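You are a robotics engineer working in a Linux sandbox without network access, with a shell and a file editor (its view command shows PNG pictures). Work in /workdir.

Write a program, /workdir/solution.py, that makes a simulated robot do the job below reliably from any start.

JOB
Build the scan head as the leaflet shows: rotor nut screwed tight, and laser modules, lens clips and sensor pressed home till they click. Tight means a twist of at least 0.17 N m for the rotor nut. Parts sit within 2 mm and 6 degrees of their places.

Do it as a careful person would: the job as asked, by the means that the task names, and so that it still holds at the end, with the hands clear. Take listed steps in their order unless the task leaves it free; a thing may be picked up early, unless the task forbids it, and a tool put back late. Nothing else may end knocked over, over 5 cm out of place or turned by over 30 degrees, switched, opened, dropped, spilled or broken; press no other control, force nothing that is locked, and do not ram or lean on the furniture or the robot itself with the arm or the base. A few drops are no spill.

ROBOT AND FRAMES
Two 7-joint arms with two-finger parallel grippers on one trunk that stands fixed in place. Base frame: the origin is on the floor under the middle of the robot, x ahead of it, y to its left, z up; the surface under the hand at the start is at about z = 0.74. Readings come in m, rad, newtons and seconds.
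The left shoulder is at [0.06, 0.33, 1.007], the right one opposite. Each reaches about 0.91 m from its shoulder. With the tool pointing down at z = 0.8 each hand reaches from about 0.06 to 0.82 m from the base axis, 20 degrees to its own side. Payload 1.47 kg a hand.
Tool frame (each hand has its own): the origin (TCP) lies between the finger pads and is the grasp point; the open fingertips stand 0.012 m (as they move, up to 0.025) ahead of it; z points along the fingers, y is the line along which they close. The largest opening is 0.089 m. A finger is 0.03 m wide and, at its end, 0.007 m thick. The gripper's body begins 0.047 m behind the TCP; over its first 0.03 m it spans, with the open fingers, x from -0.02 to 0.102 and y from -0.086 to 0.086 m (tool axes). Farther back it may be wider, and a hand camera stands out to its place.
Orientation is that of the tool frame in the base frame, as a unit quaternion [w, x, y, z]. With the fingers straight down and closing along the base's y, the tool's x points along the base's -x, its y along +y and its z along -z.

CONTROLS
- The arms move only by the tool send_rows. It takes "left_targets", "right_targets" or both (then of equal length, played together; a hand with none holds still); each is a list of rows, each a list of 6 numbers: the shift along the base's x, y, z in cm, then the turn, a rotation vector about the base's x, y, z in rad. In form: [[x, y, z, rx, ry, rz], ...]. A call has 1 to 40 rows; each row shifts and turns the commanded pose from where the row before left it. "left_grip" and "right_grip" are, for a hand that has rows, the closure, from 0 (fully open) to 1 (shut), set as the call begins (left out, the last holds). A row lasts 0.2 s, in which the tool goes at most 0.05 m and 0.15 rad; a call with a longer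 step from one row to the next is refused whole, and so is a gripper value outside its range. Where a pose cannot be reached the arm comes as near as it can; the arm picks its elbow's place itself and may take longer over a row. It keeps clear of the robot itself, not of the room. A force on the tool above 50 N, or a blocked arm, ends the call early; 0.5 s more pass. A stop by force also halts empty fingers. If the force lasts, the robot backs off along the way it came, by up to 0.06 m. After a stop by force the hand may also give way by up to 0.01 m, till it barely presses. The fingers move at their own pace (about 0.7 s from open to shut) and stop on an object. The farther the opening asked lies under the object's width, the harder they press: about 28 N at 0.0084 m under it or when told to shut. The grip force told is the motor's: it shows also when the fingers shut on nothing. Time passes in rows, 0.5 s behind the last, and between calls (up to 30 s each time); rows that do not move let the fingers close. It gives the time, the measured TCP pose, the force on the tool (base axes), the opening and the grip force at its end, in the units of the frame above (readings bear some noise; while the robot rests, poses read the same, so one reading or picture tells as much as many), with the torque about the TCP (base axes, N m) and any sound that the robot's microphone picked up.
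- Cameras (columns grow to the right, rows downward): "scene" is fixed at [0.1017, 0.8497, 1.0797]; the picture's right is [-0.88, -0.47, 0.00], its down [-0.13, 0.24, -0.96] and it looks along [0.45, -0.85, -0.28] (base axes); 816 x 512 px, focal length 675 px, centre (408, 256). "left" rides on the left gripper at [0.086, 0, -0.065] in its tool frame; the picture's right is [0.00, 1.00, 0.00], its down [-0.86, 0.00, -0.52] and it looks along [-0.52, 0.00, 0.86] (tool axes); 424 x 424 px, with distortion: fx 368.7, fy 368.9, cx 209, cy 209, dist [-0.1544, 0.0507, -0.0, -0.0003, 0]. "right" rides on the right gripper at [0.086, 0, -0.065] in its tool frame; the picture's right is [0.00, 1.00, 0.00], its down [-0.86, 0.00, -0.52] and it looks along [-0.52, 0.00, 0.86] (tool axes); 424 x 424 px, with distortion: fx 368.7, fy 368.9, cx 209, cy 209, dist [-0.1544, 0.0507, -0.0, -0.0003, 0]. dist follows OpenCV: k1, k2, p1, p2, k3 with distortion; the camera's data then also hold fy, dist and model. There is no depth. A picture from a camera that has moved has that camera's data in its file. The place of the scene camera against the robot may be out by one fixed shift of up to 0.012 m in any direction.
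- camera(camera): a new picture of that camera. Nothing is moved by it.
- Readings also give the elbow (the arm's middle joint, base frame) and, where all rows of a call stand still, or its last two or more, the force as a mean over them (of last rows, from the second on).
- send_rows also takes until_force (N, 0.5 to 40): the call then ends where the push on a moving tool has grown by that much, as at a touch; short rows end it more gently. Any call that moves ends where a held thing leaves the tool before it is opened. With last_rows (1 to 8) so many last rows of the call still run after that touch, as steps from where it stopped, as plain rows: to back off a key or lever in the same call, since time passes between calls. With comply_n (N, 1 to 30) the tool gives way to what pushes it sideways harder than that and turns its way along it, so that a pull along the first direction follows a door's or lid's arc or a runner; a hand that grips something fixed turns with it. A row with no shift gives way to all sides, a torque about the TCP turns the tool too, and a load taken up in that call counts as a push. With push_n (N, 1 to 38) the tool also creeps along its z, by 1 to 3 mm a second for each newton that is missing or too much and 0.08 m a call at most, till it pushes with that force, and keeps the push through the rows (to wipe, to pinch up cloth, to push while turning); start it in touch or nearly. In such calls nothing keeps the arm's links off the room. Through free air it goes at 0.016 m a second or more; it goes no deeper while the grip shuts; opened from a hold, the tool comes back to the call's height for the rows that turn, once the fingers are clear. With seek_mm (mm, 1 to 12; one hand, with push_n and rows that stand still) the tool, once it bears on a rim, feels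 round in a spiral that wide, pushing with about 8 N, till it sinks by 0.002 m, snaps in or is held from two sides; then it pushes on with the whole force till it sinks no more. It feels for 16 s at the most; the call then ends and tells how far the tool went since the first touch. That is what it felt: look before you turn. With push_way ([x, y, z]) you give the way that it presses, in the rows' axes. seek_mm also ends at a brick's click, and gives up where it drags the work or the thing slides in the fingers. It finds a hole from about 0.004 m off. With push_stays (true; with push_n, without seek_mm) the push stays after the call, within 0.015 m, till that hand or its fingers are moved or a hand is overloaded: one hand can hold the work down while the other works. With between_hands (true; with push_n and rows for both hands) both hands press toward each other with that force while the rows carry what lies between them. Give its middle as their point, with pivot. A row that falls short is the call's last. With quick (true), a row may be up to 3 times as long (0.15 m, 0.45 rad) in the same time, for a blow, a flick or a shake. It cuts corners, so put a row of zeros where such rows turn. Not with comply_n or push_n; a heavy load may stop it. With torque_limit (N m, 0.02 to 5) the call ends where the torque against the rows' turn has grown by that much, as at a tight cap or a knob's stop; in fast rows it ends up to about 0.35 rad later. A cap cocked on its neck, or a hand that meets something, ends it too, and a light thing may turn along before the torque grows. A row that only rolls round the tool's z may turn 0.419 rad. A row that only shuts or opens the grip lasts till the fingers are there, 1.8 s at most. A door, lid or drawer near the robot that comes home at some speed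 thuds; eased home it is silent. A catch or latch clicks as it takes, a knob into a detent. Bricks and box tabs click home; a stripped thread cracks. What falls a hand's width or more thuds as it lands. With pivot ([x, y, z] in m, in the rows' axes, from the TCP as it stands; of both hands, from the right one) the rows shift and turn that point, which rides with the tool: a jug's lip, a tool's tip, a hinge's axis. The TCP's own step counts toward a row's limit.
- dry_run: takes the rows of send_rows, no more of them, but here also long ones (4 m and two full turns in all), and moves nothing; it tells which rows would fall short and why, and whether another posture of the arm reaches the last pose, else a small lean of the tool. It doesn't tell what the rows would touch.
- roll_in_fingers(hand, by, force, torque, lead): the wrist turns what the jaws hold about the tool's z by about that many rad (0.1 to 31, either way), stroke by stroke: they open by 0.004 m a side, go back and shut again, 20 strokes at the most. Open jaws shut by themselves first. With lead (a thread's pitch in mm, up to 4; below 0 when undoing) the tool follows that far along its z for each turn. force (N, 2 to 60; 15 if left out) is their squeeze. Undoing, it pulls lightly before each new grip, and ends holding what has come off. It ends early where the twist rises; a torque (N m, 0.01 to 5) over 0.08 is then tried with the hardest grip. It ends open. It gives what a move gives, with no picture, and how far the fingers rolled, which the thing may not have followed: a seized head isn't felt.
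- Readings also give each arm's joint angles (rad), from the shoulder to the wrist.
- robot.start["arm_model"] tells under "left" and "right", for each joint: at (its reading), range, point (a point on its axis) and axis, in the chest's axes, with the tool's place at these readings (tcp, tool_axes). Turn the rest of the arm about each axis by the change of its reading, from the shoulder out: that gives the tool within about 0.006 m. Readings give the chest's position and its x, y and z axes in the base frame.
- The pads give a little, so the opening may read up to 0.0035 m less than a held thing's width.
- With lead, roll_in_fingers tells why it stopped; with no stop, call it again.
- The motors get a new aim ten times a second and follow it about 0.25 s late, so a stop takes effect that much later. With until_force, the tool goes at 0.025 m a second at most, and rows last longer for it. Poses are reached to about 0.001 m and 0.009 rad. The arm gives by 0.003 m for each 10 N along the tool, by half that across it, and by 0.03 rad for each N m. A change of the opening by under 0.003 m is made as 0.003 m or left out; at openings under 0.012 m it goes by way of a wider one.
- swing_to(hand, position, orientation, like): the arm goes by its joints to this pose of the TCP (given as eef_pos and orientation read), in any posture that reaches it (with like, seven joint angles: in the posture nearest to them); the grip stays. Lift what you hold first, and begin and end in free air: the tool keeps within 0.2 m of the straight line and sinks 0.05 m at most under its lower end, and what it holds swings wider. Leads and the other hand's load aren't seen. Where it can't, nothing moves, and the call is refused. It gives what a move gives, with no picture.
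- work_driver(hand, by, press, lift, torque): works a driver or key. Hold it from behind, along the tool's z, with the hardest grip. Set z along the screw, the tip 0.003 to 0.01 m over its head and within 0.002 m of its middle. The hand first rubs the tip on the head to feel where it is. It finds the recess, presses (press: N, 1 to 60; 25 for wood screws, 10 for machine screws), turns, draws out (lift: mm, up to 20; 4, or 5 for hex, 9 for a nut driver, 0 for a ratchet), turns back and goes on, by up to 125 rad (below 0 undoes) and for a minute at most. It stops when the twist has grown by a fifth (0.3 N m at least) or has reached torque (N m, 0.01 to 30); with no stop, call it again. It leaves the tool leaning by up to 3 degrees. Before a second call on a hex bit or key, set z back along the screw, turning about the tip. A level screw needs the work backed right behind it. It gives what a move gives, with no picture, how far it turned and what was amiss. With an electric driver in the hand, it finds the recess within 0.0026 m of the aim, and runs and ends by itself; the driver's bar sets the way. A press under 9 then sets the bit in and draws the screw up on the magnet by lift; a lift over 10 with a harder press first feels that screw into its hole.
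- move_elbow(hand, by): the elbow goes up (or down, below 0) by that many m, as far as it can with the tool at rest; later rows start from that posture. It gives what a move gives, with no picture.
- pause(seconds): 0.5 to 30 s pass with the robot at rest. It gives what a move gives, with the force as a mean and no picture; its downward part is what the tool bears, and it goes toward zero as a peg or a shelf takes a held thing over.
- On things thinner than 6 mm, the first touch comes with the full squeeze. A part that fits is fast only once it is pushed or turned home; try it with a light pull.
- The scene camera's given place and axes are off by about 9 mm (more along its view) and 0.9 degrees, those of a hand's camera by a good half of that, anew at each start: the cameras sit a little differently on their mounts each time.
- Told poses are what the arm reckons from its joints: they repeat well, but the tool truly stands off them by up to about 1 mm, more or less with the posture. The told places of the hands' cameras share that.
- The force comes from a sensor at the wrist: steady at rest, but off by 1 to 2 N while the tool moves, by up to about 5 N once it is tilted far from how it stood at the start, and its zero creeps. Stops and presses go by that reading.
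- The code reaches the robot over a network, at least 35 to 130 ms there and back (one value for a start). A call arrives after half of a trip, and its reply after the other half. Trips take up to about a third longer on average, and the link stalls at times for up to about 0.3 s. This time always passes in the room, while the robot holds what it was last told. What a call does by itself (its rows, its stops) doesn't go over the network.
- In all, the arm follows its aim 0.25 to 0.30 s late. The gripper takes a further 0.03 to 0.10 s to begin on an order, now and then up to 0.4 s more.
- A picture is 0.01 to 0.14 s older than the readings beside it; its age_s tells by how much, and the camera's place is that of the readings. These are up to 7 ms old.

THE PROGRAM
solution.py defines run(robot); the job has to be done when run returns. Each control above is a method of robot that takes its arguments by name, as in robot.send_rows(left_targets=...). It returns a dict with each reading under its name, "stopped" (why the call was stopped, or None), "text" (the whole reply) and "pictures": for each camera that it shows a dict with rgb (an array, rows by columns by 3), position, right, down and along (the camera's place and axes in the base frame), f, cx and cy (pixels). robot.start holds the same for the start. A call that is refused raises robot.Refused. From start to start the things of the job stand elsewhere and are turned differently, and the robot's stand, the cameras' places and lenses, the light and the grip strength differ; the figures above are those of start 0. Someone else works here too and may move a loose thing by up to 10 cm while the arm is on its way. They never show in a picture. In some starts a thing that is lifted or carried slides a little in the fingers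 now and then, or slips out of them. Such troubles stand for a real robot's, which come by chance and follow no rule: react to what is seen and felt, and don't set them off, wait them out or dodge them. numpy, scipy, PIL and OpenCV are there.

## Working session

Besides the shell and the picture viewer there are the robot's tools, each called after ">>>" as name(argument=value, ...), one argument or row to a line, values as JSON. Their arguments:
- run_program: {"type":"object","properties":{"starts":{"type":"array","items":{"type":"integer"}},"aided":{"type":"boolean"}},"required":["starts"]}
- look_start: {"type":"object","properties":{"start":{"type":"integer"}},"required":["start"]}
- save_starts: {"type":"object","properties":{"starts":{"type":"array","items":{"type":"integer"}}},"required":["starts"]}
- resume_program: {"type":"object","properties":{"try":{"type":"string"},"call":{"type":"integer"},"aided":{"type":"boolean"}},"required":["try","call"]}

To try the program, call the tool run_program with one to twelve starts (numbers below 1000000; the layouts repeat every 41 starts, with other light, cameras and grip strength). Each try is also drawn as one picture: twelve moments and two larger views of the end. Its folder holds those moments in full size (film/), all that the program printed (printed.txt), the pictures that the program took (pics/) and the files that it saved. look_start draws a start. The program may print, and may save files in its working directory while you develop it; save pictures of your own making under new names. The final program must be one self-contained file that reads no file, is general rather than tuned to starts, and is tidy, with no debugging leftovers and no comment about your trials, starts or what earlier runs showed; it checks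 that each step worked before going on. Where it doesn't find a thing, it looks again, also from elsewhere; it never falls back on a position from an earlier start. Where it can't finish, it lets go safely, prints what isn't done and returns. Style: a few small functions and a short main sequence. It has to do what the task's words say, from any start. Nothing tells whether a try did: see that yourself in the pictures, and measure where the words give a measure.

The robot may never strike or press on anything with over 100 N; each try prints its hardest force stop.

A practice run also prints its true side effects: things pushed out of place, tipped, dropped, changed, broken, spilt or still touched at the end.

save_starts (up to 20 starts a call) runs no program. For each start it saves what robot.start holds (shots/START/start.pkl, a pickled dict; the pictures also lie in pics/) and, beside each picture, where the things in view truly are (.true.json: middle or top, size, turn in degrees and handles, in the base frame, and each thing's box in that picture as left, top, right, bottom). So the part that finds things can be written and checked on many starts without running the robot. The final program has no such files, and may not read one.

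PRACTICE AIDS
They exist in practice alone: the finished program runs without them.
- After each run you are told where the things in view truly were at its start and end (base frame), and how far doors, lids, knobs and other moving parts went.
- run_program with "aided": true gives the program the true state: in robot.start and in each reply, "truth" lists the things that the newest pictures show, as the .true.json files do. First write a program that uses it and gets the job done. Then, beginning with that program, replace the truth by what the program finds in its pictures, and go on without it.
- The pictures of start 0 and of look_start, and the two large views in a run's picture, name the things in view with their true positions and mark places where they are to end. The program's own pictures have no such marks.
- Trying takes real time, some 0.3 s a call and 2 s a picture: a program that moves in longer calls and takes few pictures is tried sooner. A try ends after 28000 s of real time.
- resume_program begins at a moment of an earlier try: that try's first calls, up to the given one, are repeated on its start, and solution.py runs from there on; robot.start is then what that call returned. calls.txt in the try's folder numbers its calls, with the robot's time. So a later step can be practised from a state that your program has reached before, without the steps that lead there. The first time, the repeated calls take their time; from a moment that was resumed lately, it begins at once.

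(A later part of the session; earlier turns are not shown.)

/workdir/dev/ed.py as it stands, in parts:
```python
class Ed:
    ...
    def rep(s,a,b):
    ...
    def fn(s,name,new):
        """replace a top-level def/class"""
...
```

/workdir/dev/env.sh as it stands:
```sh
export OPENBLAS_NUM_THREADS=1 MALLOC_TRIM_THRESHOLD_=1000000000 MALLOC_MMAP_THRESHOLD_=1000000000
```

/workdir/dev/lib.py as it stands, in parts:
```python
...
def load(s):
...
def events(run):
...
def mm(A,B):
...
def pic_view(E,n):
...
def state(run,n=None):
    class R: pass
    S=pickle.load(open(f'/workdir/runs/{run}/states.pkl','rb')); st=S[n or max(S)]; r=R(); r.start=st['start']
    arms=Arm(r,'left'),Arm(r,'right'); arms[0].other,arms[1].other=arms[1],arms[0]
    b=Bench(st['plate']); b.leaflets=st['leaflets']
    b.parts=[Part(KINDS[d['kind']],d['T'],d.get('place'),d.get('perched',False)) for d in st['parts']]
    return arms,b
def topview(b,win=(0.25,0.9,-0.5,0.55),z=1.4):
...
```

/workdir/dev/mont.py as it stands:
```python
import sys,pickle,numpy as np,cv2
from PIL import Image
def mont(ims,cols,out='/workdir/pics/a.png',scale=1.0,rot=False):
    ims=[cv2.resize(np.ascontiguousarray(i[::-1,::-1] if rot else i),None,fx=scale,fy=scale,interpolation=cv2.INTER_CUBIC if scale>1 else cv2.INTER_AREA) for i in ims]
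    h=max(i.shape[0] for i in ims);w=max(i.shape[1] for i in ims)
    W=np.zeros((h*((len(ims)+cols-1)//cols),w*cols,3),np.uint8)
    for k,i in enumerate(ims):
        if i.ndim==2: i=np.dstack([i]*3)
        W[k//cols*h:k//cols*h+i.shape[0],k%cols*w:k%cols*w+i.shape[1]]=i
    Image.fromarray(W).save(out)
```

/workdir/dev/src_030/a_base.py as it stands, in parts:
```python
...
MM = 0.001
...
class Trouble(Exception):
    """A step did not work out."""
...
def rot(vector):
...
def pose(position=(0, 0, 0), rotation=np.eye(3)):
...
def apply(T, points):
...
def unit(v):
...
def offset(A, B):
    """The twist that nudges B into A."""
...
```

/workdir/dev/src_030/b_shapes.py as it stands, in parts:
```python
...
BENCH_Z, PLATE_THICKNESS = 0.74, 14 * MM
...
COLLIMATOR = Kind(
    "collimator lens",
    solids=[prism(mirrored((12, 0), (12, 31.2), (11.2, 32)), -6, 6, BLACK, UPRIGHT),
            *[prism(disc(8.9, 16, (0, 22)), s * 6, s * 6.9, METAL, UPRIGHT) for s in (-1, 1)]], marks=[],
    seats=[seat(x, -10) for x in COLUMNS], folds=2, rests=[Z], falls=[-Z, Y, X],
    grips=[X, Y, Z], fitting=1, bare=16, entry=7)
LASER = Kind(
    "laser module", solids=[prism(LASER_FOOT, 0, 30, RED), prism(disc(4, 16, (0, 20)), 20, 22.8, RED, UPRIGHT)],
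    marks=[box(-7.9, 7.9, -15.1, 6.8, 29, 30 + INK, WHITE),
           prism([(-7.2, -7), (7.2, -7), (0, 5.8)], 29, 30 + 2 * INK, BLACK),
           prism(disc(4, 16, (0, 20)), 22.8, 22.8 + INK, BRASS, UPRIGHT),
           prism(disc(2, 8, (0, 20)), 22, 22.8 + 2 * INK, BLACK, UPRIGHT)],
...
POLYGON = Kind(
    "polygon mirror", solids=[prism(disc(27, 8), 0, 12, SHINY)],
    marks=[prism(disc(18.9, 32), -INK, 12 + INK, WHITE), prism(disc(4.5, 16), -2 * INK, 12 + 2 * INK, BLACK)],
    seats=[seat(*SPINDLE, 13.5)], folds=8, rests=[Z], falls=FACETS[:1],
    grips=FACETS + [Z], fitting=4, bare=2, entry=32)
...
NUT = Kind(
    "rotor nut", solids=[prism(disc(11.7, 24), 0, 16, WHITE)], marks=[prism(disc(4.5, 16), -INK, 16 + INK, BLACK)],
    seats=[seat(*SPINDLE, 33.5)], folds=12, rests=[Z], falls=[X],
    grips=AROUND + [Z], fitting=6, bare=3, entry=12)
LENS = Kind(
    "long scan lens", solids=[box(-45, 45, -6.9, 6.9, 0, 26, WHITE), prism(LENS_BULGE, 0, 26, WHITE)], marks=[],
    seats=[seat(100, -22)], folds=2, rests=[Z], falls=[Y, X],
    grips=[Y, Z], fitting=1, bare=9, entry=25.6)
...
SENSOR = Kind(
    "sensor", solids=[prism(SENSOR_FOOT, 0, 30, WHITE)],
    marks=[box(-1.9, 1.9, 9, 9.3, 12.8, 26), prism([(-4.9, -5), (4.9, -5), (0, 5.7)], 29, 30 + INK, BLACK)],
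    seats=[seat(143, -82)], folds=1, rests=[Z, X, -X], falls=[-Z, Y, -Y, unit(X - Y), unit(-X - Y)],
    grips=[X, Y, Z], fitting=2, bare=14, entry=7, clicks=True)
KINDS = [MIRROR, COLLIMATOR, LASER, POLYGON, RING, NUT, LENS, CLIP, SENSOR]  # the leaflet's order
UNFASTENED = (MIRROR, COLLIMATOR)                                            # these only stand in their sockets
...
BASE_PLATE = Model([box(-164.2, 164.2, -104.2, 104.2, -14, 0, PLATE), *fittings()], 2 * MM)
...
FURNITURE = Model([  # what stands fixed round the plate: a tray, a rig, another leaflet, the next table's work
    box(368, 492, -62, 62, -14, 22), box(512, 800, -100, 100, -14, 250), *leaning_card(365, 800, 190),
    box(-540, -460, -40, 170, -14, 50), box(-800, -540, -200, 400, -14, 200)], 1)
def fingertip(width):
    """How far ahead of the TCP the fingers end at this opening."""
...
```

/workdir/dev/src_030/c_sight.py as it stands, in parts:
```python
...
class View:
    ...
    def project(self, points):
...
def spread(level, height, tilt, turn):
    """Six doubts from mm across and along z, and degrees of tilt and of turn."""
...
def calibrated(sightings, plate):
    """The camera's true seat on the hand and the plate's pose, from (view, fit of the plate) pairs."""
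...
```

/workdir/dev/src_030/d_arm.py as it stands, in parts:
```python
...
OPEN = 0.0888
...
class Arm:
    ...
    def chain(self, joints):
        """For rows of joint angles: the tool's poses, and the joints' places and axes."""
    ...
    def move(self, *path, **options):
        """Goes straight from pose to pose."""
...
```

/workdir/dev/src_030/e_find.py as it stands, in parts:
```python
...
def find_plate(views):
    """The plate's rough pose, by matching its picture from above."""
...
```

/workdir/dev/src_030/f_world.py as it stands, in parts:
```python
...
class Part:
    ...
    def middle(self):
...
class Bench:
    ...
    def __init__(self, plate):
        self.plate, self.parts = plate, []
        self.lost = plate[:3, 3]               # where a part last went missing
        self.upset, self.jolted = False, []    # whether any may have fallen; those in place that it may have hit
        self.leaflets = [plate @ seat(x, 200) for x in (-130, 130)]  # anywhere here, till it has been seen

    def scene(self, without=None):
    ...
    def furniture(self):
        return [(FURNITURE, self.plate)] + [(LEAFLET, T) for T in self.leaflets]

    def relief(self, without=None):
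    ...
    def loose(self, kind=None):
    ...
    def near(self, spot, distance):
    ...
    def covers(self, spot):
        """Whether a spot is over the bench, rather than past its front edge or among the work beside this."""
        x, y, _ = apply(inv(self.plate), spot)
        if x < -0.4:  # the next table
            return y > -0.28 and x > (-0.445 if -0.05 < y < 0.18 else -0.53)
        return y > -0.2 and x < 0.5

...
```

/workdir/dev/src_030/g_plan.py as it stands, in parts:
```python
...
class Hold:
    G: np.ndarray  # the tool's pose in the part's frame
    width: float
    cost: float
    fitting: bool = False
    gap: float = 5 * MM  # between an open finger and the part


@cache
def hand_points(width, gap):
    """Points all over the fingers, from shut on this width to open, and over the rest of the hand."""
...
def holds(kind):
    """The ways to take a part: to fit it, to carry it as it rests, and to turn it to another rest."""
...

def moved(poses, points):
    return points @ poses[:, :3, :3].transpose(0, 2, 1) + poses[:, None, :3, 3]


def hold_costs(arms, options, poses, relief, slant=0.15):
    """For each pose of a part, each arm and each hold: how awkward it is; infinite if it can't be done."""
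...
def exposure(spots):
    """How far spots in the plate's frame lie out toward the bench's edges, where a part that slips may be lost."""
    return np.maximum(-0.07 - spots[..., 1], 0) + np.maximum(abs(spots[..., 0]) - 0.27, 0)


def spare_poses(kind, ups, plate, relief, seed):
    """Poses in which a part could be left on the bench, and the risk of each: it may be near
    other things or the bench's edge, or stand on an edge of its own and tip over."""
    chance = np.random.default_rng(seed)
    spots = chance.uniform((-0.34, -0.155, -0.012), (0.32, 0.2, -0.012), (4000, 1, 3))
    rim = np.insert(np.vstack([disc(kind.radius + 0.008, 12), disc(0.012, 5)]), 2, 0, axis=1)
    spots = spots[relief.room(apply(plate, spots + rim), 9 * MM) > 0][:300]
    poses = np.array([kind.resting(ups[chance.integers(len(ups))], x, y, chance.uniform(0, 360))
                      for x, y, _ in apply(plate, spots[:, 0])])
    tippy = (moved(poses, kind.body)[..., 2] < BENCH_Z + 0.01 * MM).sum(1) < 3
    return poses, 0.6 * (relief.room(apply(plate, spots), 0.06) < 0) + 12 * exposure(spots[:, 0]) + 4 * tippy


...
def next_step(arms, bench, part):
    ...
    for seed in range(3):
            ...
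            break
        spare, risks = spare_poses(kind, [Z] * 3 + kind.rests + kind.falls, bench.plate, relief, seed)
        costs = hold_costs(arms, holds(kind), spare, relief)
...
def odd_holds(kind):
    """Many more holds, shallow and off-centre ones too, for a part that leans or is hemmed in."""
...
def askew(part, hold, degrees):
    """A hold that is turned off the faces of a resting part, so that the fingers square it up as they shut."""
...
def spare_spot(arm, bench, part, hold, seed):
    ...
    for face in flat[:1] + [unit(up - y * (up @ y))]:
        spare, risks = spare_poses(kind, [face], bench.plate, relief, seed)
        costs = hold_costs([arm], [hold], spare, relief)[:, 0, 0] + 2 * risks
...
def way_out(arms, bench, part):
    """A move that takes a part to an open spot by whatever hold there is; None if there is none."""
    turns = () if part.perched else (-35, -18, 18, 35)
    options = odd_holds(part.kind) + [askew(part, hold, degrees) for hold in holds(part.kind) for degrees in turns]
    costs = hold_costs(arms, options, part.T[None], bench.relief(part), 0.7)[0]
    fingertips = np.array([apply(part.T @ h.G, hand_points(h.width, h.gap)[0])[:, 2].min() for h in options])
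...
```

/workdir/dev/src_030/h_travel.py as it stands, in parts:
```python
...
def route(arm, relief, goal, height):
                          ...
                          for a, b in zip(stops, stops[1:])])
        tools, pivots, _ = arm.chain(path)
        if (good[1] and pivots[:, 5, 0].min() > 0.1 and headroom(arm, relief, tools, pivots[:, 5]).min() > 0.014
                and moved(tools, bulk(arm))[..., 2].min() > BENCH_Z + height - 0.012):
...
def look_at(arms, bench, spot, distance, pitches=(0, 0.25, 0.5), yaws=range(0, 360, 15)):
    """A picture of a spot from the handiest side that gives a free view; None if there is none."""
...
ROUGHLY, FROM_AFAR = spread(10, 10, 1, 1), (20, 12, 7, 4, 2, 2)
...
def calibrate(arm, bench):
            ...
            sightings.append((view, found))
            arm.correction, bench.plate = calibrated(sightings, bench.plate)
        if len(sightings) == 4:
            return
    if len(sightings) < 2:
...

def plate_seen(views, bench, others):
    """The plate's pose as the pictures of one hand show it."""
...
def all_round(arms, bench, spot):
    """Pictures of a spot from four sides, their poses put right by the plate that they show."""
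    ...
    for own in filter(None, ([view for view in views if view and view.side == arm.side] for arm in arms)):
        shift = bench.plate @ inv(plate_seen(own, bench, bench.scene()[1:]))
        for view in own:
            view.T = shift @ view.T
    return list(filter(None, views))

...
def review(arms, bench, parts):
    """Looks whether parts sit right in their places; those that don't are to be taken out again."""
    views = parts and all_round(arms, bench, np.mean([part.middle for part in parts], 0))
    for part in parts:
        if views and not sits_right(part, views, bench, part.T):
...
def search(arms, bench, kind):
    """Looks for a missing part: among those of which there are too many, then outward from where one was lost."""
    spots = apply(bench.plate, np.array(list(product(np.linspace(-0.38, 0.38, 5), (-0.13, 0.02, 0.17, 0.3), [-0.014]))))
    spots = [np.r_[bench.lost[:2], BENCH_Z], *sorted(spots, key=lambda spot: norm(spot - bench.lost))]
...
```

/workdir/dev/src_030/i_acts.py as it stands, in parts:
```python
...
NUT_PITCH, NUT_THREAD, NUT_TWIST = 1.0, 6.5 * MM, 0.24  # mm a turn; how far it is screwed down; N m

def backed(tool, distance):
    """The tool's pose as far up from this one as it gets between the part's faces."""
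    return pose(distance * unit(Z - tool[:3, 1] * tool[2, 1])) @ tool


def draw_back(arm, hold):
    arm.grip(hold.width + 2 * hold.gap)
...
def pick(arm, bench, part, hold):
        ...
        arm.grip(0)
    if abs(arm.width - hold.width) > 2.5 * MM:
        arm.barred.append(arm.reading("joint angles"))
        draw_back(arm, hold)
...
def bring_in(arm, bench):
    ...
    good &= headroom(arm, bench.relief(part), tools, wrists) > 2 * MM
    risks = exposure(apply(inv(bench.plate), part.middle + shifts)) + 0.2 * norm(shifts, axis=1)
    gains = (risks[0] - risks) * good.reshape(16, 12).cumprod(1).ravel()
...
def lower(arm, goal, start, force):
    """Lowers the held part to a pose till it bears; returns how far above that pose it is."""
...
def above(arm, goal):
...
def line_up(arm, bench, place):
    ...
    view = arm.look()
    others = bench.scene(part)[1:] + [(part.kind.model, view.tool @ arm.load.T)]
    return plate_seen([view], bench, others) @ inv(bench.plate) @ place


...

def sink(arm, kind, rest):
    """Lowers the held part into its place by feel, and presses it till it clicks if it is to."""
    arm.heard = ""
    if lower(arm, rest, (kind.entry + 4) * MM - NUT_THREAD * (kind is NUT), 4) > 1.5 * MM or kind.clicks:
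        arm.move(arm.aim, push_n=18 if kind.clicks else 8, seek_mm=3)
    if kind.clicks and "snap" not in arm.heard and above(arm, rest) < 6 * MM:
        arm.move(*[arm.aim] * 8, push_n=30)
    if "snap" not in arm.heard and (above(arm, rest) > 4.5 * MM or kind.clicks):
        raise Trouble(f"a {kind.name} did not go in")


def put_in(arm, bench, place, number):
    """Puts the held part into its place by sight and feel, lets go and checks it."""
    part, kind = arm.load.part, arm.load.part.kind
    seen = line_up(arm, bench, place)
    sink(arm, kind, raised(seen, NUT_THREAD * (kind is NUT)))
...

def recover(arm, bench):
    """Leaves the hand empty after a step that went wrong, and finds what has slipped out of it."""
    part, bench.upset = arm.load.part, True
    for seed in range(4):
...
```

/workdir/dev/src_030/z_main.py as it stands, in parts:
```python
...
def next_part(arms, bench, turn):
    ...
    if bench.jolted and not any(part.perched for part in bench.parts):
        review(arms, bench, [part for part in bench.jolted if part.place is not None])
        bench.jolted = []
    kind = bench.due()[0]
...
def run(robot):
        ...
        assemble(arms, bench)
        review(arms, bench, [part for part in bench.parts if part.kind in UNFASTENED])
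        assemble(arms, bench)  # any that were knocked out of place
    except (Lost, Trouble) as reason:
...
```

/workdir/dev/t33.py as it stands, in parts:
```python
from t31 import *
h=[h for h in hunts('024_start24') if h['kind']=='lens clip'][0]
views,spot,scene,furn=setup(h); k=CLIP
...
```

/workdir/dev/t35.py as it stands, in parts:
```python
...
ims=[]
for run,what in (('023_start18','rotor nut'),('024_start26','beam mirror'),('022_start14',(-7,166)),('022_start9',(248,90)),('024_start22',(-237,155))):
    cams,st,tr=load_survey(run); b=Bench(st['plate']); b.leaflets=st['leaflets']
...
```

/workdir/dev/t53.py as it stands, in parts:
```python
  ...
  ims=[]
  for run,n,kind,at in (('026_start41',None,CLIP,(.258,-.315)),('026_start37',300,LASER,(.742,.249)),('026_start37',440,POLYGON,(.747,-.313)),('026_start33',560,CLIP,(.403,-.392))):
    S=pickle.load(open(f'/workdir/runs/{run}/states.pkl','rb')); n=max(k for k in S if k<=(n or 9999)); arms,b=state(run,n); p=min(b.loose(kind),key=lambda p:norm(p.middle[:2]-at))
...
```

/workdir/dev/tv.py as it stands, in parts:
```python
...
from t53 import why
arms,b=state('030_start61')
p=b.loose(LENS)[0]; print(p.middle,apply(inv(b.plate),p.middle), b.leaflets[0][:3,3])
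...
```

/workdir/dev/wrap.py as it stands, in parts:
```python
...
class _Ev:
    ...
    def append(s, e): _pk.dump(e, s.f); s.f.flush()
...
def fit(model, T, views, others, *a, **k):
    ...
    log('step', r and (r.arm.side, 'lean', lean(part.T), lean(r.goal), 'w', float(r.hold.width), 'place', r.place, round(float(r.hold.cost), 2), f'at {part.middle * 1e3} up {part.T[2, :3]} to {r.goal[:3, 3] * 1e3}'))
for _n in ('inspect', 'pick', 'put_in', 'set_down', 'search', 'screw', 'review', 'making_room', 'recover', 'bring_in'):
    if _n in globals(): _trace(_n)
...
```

```bash
cd /workdir/dev; . ./env.sh; cat > /tmp/e.py <<'EOF'
from ed import Ed
w=Ed('src/f_world.py')
w.rep('''        self.plate, self.parts = plate, []
''','''        self.plate, self.parts = plate, []
        self.frame = plate                     # where the plate first stood: the furniture goes by it
''')
w.rep('[(FURNITURE, self.plate)]','[(FURNITURE, self.frame)]')
w.rep('apply(inv(self.plate), spot)','apply(inv(self.frame), spot)')
g=Ed('src/g_plan.py')
g.rep('kind.rests + kind.falls, bench.plate, relief, seed)','kind.rests + kind.falls, bench.frame, relief, seed)')
g.rep('[face], bench.plate, relief, seed)','[face], bench.frame, relief, seed)')
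g.rep('def spare_poses(kind, ups, plate, relief, seed):','def spare_poses(kind, ups, frame, relief, seed):')
g.rep('apply(plate, spots + rim)','apply(frame, spots + rim)')
g.rep('apply(plate, spots[:, 0])','apply(frame, spots[:, 0])')
g.rep('apply(plate, spots), 0.06)','apply(frame, spots), 0.06)')
g.rep('''How far spots in the plate's frame lie out''','''How far spots in the bench's frame lie out''')
g.rep('''    gap: float = 5 * MM  # between an open finger and the part
''','''    gap: float = 5 * MM  # between an open finger and the part
    play: float = 0      # how much wider the fingers may stay
''')
g.fn('askew','''def askew(part, hold, turn, tilt):
    """A hold that is turned and tilted, in degrees, off the faces of a resting part, so that the
    fingers square it up as they shut; None if one of them would pass over it."""
    tool, body = part.T @ hold.G, apply(part.T, part.kind.body)
    R = rot(Z * np.radians(turn)) @ rot(np.cross(tool[:3, 1], Z) * np.radians(tilt))
    tool = pose(part.middle, R) @ pose(-part.middle) @ tool
    play = round(2 * abs(apply(inv(tool), body)[:, 1]).max() - hold.width, 3)
    gap = play / 2 + 3 * MM
    tool = backed(tool, max(BENCH_Z + 2 * MM - apply(tool, hand_points(hold.width, gap)[0])[:, 2].min(), 0))
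    tips = apply(tool, np.array([[0, side * hold.width / 2, fingertip(hold.width)] for side in (-1, 1)]))
    if tips[:, 2].max() < body[:, 2].max() - 4 * MM:
        return Hold(inv(part.T) @ tool, hold.width, hold.cost + abs(turn) / 15 + abs(tilt) / 8, gap=gap, play=play)
''')
g.rep('''    turns = () if part.perched else (-35, -18, 18, 35)
    options = odd_holds(part.kind) + [askew(part, hold, degrees) for hold in holds(part.kind) for degrees in turns]
''','''    upright = [hold for hold in holds(part.kind) if not part.perched and (part.T @ hold.G)[2, 2] < -0.35]
    skewed = [askew(part, *how) for how in product(upright, (-35, -18, 0, 18, 35), (-25, -12, 0, 12, 25))]
    options = odd_holds(part.kind) + list(filter(None, skewed))
''')
g.rep('''def moved(poses, points):''','''def backed(tool, distance):
    """The tool's pose as far up from this one as it gets between the part's faces."""
    return pose(distance * unit(Z - tool[:3, 1] * tool[2, 1])) @ tool


def moved(poses, points):''')
t=Ed('src/h_travel.py')
t.rep('''        tools, pivots, _ = arm.chain(path)
''','''        tools, pivots, _ = arm.chain(np.vstack([first, path]))
''')
t.rep('''            arm.correction, bench.plate = calibrated(sightings, bench.plate)
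''','''            arm.correction, bench.plate = calibrated(sightings, bench.plate)
            bench.frame = bench.plate
''')
t.fn('plate_seen','''def plate_shift(views, bench, others):
    """What takes the plate from where it is noted to where the pictures of one hand show it; None if they don't."""
    found = fit(BASE_PLATE, bench.plate, views, others, spread(2, 1, 0.3, 0.3), (8, 5, 3, 2))
    return found.T @ inv(bench.plate) if found.share > 0.45 else None


def follow_plate(arms, bench):
    """Looks whether the plate, which stands loose, has been shifted, and notes where it is now with its parts."""
    view = look_at(arms, bench, bench.plate[:3, 3], 0.3)
    fitted = [part for part in bench.parts if part.place is not None]
    for T in (bench.plate, find_plate([view])) if view else ():
        others = [(part.kind.model, T @ inv(bench.plate) @ part.T) for part in fitted]
        found = fit(BASE_PLATE, T, [view], others, spread(10, 0.1, 0.01, 3), FROM_AFAR)
        if found.share > 0.65:
            shift = found.T @ inv(bench.plate)
            if not np.allclose(apply(found.T, BASE_PLATE.corners), apply(bench.plate, BASE_PLATE.corners), atol=3 * MM):
                bench.plate = found.T
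                for part in fitted:
                    part.T = shift @ part.T
            return
''')
t.rep('''        shift = bench.plate @ inv(plate_seen(own, bench, bench.scene()[1:]))
        for view in own:
            view.T = shift @ view.T
''','''        shift = plate_shift(own, bench, bench.scene()[1:])
        for view in own if shift is not None else ():
            view.T = inv(shift) @ view.T
''')
t.rep('spots = apply(bench.plate, np.array(list(product(','spots = apply(bench.frame, np.array(list(product(')
a=Ed('src/i_acts.py')
a.rep('''def backed(tool, distance):
    """The tool's pose as far up from this one as it gets between the part's faces."""
    return pose(distance * unit(Z - tool[:3, 1] * tool[2, 1])) @ tool


''','')
a.rep('apply(inv(bench.plate), part.middle + shifts)','apply(inv(bench.frame), part.middle + shifts)')
a.rep('''    if abs(arm.width - hold.width) > 2.5 * MM:
''','''    if not -2.5 * MM < arm.width - hold.width < 2.5 * MM + hold.play:
''')
a.rep('''    others = bench.scene(part)[1:] + [(part.kind.model, view.tool @ arm.load.T)]
    return plate_seen([view], bench, others) @ inv(bench.plate) @ place
''','''    shift = plate_shift([view], bench, bench.scene(part)[1:] + [(part.kind.model, view.tool @ arm.load.T)])
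    if shift is None:
        raise Trouble("the plate isn't where it was")
    return shift @ place
''')
a.fn('sink','''def sink(arm, kind, rest):
    """Lowers the held part into its place by feel, and presses it till it clicks if it is to."""
    arm.heard, slid = "", min(0.75 * kind.entry, 8) * MM  # it may have slid down in the fingers by so much
    height = lower(arm, rest, (kind.entry + 4) * MM - NUT_THREAD * (kind is NUT), 4)
    for _ in range(3):  # it may jam on its way
        if "snap" not in arm.heard and (height > 1.5 * MM or kind.clicks):
            arm.move(arm.aim, push_n=18 if kind.clicks else 8, seek_mm=3)
        before, height = height, above(arm, rest)
        if before - 2 * MM < height < slid:
            break
    if kind.clicks and "snap" not in arm.heard and height < 6 * MM:
        arm.move(*[arm.aim] * 8, push_n=30)
    if "snap" not in arm.heard and (height > slid or kind.clicks):
        raise Trouble(f"a {kind.name} did not go in")
''')
z=Ed('src/z_main.py')
z.rep('''                    recover(arm, bench)
''','''                    recover(arm, bench)
                    follow_plate(arms, bench)
''')
z.rep('''        review(arms, bench, [part for part in bench.parts if part.kind in UNFASTENED])
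''','''        review(arms, bench, [part for part in bench.parts if part.kind in UNFASTENED])
''')
z.rep('''        review(arms, bench, [part for part in bench.jolted if part.place is not None])
''','''        review(arms, bench, bench.jolted)
''')
t.rep('''    views = parts and all_round(arms, bench, np.mean([part.middle for part in parts], 0))
''','''    parts = [part for part in parts if part.place is not None]
    views = parts and all_round(arms, bench, np.mean([part.middle for part in parts], 0))
''')
EOF
PYTHONPATH=. python /tmp/e.py; sed -i "s/b=Bench(st\['plate'\]); b.leaflets/b=Bench(st['plate']); b.leaflets/" lib.py; sed -i "s/'recover', 'bring_in')/'recover', 'bring_in', 'follow_plate')/" wrap.py; cat > t61.py <<'EOF'
from lib import *
for run,kind,at in (('030_start61',LENS,(.8,-.31)),('023_start20',LENS,(.8,-.31)),('028_start123',SENSOR,(.63,-.24)),('022_start14',COLLIMATOR,(.77,-.06)),('028_start55',LENS,(.75,-.1)),('030_start65',LASER,(.9,.23)),('024_start24',LASER,(.9,.23)),('026_start37',POLYGON,(.75,-.31))):
    S=pickle.load(open(f'/workdir/runs/{run}/states.pkl','rb')); arms,b=state(run,min(S)); p=min(b.loose(kind),key=lambda p:norm(p.middle[:2]-at))
    b.parts=[q for q in b.parts if KINDS.index(q.kind)>=KINDS.index(p.kind)]
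    t=time.time(); s=way_out(arms,b,p); t=time.time()-t
    up=[h for h in holds(kind) if (p.T@h.G)[2,2]<-.35]; res={}
    for tu,ti in product((-35,-18,0,18,35),(-25,-12,0,12,25)):
        op=list(filter(None,[askew(p,h,tu,ti) for h in up])); n=np.isfinite(hold_costs(arms,op,p.T[None],b.relief(p),.7)).sum() if op else 0
        if n: res[tu,ti]=int(n)
    print(run,kind.name,p.T[2,:3],res,'\n   ',s and (s.arm.side,(p.T@s.hold.G)[:3,1:3].T.ravel(),s.hold.width,s.hold.gap,s.hold.play,round(s.hold.cost,2),s.goal[:3,3],s.goal[2,:3]),round(t,1))
EOF
python t61.py
```

```text
030_start61 long scan lens [-0. -0.  1.] {(-35, -12): 2, (-35, 12): 1, (-18, -25): 1, (-18, 25): 1, (0, -25): 3, (0, 25): 3, (18, 25): 1} 
    ('right', array([ 0.91,  0.02,  0.42,  0.42,  0.01, -0.91]), np.float64(0.0238), np.float64(0.0075), np.float64(0.009), np.float64(3.12), array([ 0.62, -0.28,  0.75]), array([-0.  ,  0.42,  0.91])) 9.2
023_start20 long scan lens [-0. -0.  1.] {(-35, -12): 1, (-18, -25): 1, (-18, -12): 1, (-18, 12): 1, (-18, 25): 1, (0, -25): 3, (0, 25): 3, (18, 25): 1} 
    ('right', array([ 0.91,  0.03,  0.42,  0.42,  0.01, -0.91]), np.float64(0.0238), np.float64(0.0075), np.float64(0.009), np.float64(3.12), array([ 0.63, -0.27,  0.75]), array([-0.  ,  0.42,  0.91])) 1.5
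028_start123 sensor [ 1.  0. -0.] {(-35, 0): 4, (-18, -12): 1, (-18, 0): 1, (0, 12): 1, (18, 12): 1, (35, 12): 1} 
    ('right', array([ 1.  , -0.01, -0.  , -0.  , -0.26, -0.97]), np.float64(0.018), 0.003, 0, 0.88, array([ 0.57, -0.17,  0.75]), array([1., 0., 0.])) 10.4
022_start14 collimator lens [-0. -0.  1.] {} 
    None 8.7
028_start55 long scan lens [ 0. -0.  1.] {(-35, -12): 1, (-35, 12): 1, (-18, 0): 5, (0, -25): 4, (0, -12): 6, (0, 12): 4, (0, 25): 4, (18, -12): 2, (18, 0): 2, (18, 12): 2} 
    ('right', array([-0.98,  0.19, -0.  ,  0.04,  0.2 , -0.98]), np.float64(0.0238), np.float64(0.0115), np.float64(0.017), np.float64(1.21), array([ 0.67, -0.31,  0.74]), array([0., 0., 1.])) 2.2
030_start65 laser module [1. 0. 0.] {(-35, 0): 1} 
    ('left', array([-0.69, -0.72, -0.  ,  0.63, -0.6 , -0.5 ]), np.float64(0.0428), 0.003, 0, 2.17, array([0.61, 0.2 , 0.75]), array([1., 0., 0.])) 7.6
024_start24 laser module [1. 0. 0.] {(-35, 0): 1} 
    ('left', array([ 0.2 , -0.98, -0.  ,  0.69,  0.14, -0.71]), np.float64(0.03), np.float64(0.0125), np.float64(0.019), np.float64(2.47), array([0.63, 0.24, 0.75]), array([1., 0., 0.])) 2.4
026_start37 polygon mirror [-0. -0.  1.] {(-35, 0): 1, (-18, 0): 1, (18, 0): 1, (35, 0): 1} 
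    ('right', array([-0.73,  0.69,  0.  , -0.  , -0.  , -1.  ]), np.float64(0.0499), 0.003, 0, 0.8, array([ 0.57, -0.26,  0.74]), array([0., 0., 1.])) 8.8
```

```bash
cd /workdir/dev; . ./env.sh; cat > t62.py <<'EOF'
from lib import *
ims=[]
for run in ('022_start14','028_start55','030_start65'):
    S=pickle.load(open(f'/workdir/runs/{run}/states.pkl','rb')); arms,b=state(run,min(S))
    print(run,[(p.kind.name[:6],p.middle[:2].round(3).tolist()) for p in b.near(np.array([.77,-.06,.75]),.08)], [len(b.loose(k)) for k in KINDS])
    ims.append(topview(b,(0.25,1.0,-0.5,0.45),0.8))
mont(ims,3)
L=pickle.load(open('layouts.pkl','rb')); print([(t['name'],t['centre']) for t in L[14][1] if norm(np.array(t['centre'][:2])-(.77,-.06))<.08])
EOF
python t62.py
```

```text
022_start14 [('long s', [0.751, -0.097]), ('collim', [0.765, -0.062])] [4, 5, 4, 1, 1, 1, 1, 2, 1]
028_start55 [('long s', [0.75, -0.099])] [4, 4, 4, 1, 1, 1, 1, 2, 1]
030_start65 [('sensor', [0.777, -0.001])] [4, 4, 4, 1, 1, 1, 1, 2, 1]
[('long scan lens', [0.751, -0.098, 0.753])]
```

View /workdir/pics/a.png

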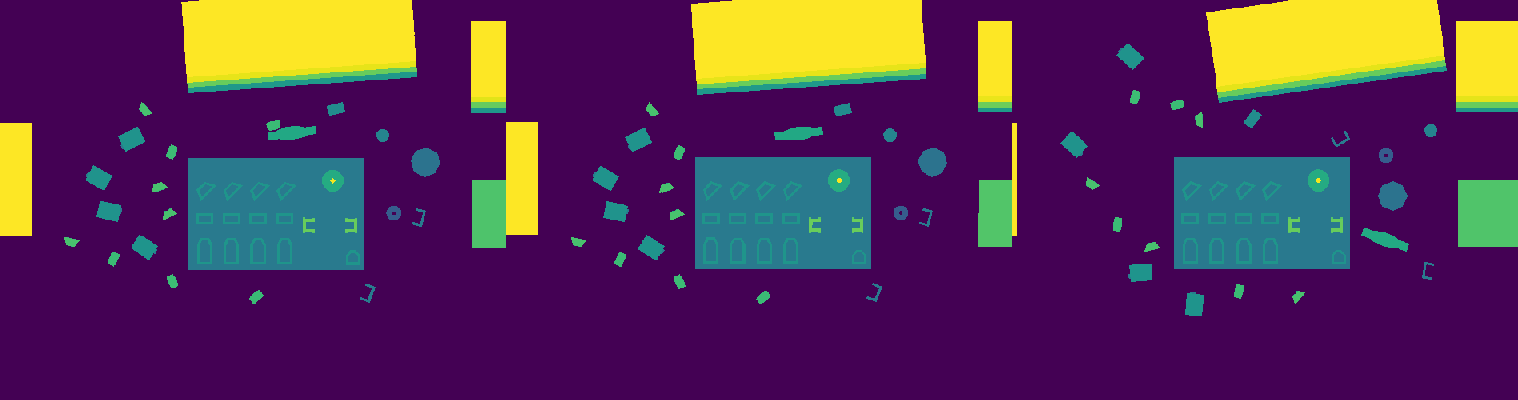

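```bash
cd /workdir/dev; . ./env.sh; cat > t63.py <<'EOF'
from lib import *
import lib
E=events('030_start60'); arms,b=state('030_start60')
print('noted plate',b.plate[:3,3], [p.kind.name[:4] for p in b.parts if p.place is not None])
pics=[e['n'] for e in E if e['call']=='camera']
for n in pics:
    if n<600: continue
    v,_=pic_view(E,n); d=norm(v.eye-b.plate[:3,3]); u=v.project(b.plate[:3,3])
    if not (0.2<d<0.4 and abs(u-231).max()<110): continue
    arms,b=state('030_start60'); P=b.plate.copy()
    lib.look_at=lambda *a,**k: v
    F=[]; f0=lib.fit
    def f(*a,**k):
        r=f0(*a,**k); F.append(round(r.share,2)); return r
    lib.fit=f; t=time.time(); follow_plate(arms,b); lib.fit=f0
    print(n,round(d,2),u.round(),F,mm(b.plate,P),round(time.time()-t,1))
EOF
python t63.py 2>&1 | head -40
```

```text
noted plate [ 0.5  -0.02  0.75] ['coll', 'lase', 'coll', 'lase', 'coll', 'beam', 'lase', 'coll', 'beam', 'beam', 'beam', 'clam', 'poly', 'lase']
724 0.27 [204. 242.] [np.float64(0.12), np.float64(0.98)] [ -3.06 -41.21  -0.14  -0.06   0.04  -6.75] 3.0
726 0.26 [164. 228.] [np.float64(0.13), np.float64(0.98)] [ -3.42 -41.08  -0.19  -0.06   0.04  -6.8 ] 3.7
732 0.26 [281. 198.] [np.float64(0.47), np.float64(0.96)] [ -3.52 -42.1   -0.52  -0.07   0.04  -6.36] 4.2
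734 0.26 [291. 230.] [np.float64(0.44), np.float64(0.96)] [ -3.8  -41.82  -0.65  -0.07   0.04  -6.39] 3.7
736 0.28 [224. 294.] [np.float64(0.16), np.float64(0.96)] [ -3.49 -41.73  -0.6   -0.07   0.04  -6.35] 3.6
876 0.32 [285. 322.] [np.float64(0.15), np.float64(0.97)] [ -2.31 -41.01  -0.19  -0.06   0.04  -6.79] 3.7
885 0.3 [250. 340.] [np.float64(0.49), np.float64(0.96)] [ -4.92 -43.95  -0.38  -0.07   0.05  -6.43] 3.5
891 0.28 [126. 291.] [np.float64(0.15), np.float64(0.99)] [ -2.21 -40.82  -0.41  -0.07   0.04  -6.77] 3.5
918 0.26 [267. 207.] [np.float64(0.17), np.float64(0.92)] [ -3.09 -42.25  -0.43  -0.07   0.04  -6.31] 3.8
920 0.25 [184. 172.] [np.float64(0.41), np.float64(0.94)] [ -3.8  -42.    -0.54  -0.07   0.05  -6.36] 2.7
922 0.25 [222. 162.] [np.float64(0.45), np.float64(0.96)] [ -3.66 -41.98  -0.65  -0.07   0.04  -6.38] 3.6
928 0.27 [265. 282.] [np.float64(0.17), np.float64(0.98)] [ -2.55 -40.84  -0.2   -0.06   0.04  -6.75] 3.9
930 0.27 [233. 288.] [np.float64(0.12), np.float64(0.98)] [ -2.97 -41.1   -0.24  -0.06   0.04  -6.78] 5.3
1068 0.3 [254. 341.] [np.float64(0.37), np.float64(0.97)] [ -3.61 -42.1   -0.44  -0.07   0.04  -6.36] 3.2
1074 0.28 [123. 288.] [np.float64(0.16), np.float64(0.99)] [ -2.16 -41.21  -0.37  -0.07   0.04  -6.76] 3.2
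1096 0.29 [192. 280.] [np.float64(0.15), np.float64(0.95)] [ -3.49 -41.23  -0.32  -0.06   0.04  -6.84] 3.6
1098 0.26 [164. 229.] [np.float64(0.15), np.float64(0.97)] [ -3.36 -41.41  -0.23  -0.06   0.04  -6.82] 3.3
1104 0.26 [284. 197.] [np.float64(0.45), np.float64(0.95)] [ -3.62 -41.81  -0.55  -0.07   0.04  -6.36] 3.6
1106 0.26 [291. 231.] [np.float64(0.45), np.float64(0.96)] [ -3.58 -41.91  -0.63  -0.07   0.04  -6.37] 4.1
1108 0.28 [223. 294.] [np.float64(0.13), np.float64(0.96)] [ -4.01 -41.77  -0.8   -0.07   0.04  -6.38] 3.6
1152 0.35 [334. 338.] [np.float64(0.24), np.float64(0.99)] [ -4.   -42.27  -0.36  -0.06   0.04  -6.81] 3.4
1238 0.34 [257. 202.] [np.float64(0.45), np.float64(0.98)] [ -2.91 -41.02  -0.24  -0.06   0.04  -6.73] 3.8
```

```bash
cd /workdir/dev; . ./env.sh; cat > t64.py <<'EOF'
from lib import *
import collections
cnt=collections.Counter()
for f in glob.glob('cache/nohold[01].pkl'):
    for run,i,k,T,n in pickle.load(open(f,'rb')):
        if n: continue
        S=pickle.load(open(f'/workdir/runs/{run}/states.pkl','rb')); arms,b=state(run,min(S)); p=b.parts[i]; p.kind,p.T=KINDS[k],T
        b.parts=[p]
        s=way_out(arms,b,p); cnt[bool(s)]+=1
        if not s: print(run,p.kind.name,p.middle[:2],apply(inv(b.plate),p.middle)[:2],p.T[2,:3],flush=True)
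print(cnt)
EOF
python t64.py
```

```text
024_start24 laser module [0.9  0.23] [-0.25  0.3 ] [-1.  0.  0.]
025_start31 laser module [0.84 0.35] [-0.32  0.29] [-1.  0.  0.]
Counter({True: 4, False: 2})
```

```bash
cd /workdir/dev; . ./env.sh; cat > /tmp/e.py <<'EOF'
from ed import Ed
g=Ed('src/g_plan.py')
g.rep('product(upright, (-35, -18, 0, 18, 35), (-25, -12, 0, 12, 25))','product(upright, range(-72, 73, 18), range(-24, 25, 12))')
g.rep('''    if tips[:, 2].max() < body[:, 2].max() - 4 * MM:
''','''    if tips[:, 2].max() < body[:, 2].max() - 4 * MM and hold.width + 2 * gap < OPEN:
''')
g.rep('''None if one of them would pass over it.''','''None if they wouldn't get round it.''')
t=Ed('src/h_travel.py')
t.fn('follow_plate','''def follow_plate(arms, bench):
    """Looks whether the plate, which stands loose, has been shifted, and notes where it is now with its parts."""
    view = look_at(arms, bench, bench.plate[:3, 3], 0.3)
    fitted = [(part, inv(bench.plate) @ part.T) for part in bench.parts if part.place is not None]
    for T in (bench.plate, find_plate([view])) if view else ():
        others = [(part.kind.model, T @ place) for part, place in fitted]
        found = fit(BASE_PLATE, T, [view], others, spread(10, 0.1, 0.01, 3), FROM_AFAR)
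        if found.share > 0.75:
            if (abs(offset(found.T, bench.plate)) > spread(2.5, 2.5, 1, 1)).any():
                bench.plate = found.T
                for part, place in fitted:
                    part.T = bench.plate @ place
            return
''')
EOF
PYTHONPATH=. python /tmp/e.py; python t64.py; python t61.py | grep -v "^[0-9]"; python t63.py | head -3; awk 'length>120' src/*.py; ./build.sh dev
```

```text
Counter({True: 6})
    ('right', array([ 0.91,  0.02,  0.41,  0.41,  0.01, -0.91]), np.float64(0.0238), np.float64(0.0075), np.float64(0.009), np.float64(3.0), array([ 0.62, -0.28,  0.74]), array([-0.  ,  0.41,  0.91])) 9.1
    ('right', array([ 0.91,  0.03,  0.41,  0.41,  0.01, -0.91]), np.float64(0.0238), np.float64(0.0075), np.float64(0.009), np.float64(3.0), array([ 0.62, -0.28,  0.74]), array([-0.  ,  0.41,  0.91])) 2.2
    ('right', array([ 1.  , -0.01, -0.  , -0.  , -0.26, -0.97]), np.float64(0.018), 0.003, 0, 0.88, array([ 0.57, -0.17,  0.75]), array([1., 0., 0.])) 11.3
    None 7.0
    ('right', array([-0.98,  0.19, -0.  ,  0.04,  0.2 , -0.98]), np.float64(0.0238), np.float64(0.0115), np.float64(0.017), np.float64(1.21), array([ 0.67, -0.32,  0.74]), array([0., 0., 1.])) 2.0
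    ('left', array([-0.69, -0.72, -0.  ,  0.63, -0.6 , -0.5 ]), np.float64(0.0428), 0.003, 0, 2.17, array([0.61, 0.2 , 0.75]), array([1., 0., 0.])) 6.5
    ('left', array([ 0.18, -0.98, -0.  ,  0.7 ,  0.13, -0.71]), np.float64(0.03), np.float64(0.0125), np.float64(0.019), np.float64(2.54), array([0.63, 0.25, 0.75]), array([1., 0., 0.])) 2.3
    ('right', array([-0.73,  0.69,  0.  , -0.  , -0.  , -1.  ]), np.float64(0.0499), 0.003, 0, 0.8, array([ 0.57, -0.26,  0.74]), array([0., 0., 1.])) 8.0
noted plate [ 0.5  -0.02  0.75] ['coll', 'lase', 'coll', 'lase', 'coll', 'beam', 'lase', 'coll', 'beam', 'beam', 'beam', 'clam', 'poly', 'lase']
724 0.27 [204. 242.] [np.float64(0.12), np.float64(0.98)] [ -3.06 -41.21  -0.14  -0.06   0.04  -6.75] 2.8
726 0.26 [164. 228.] [np.float64(0.13), np.float64(0.98)] [ -3.42 -41.08  -0.19  -0.06   0.04  -6.8 ] 2.9
1750 ../solution.py
```

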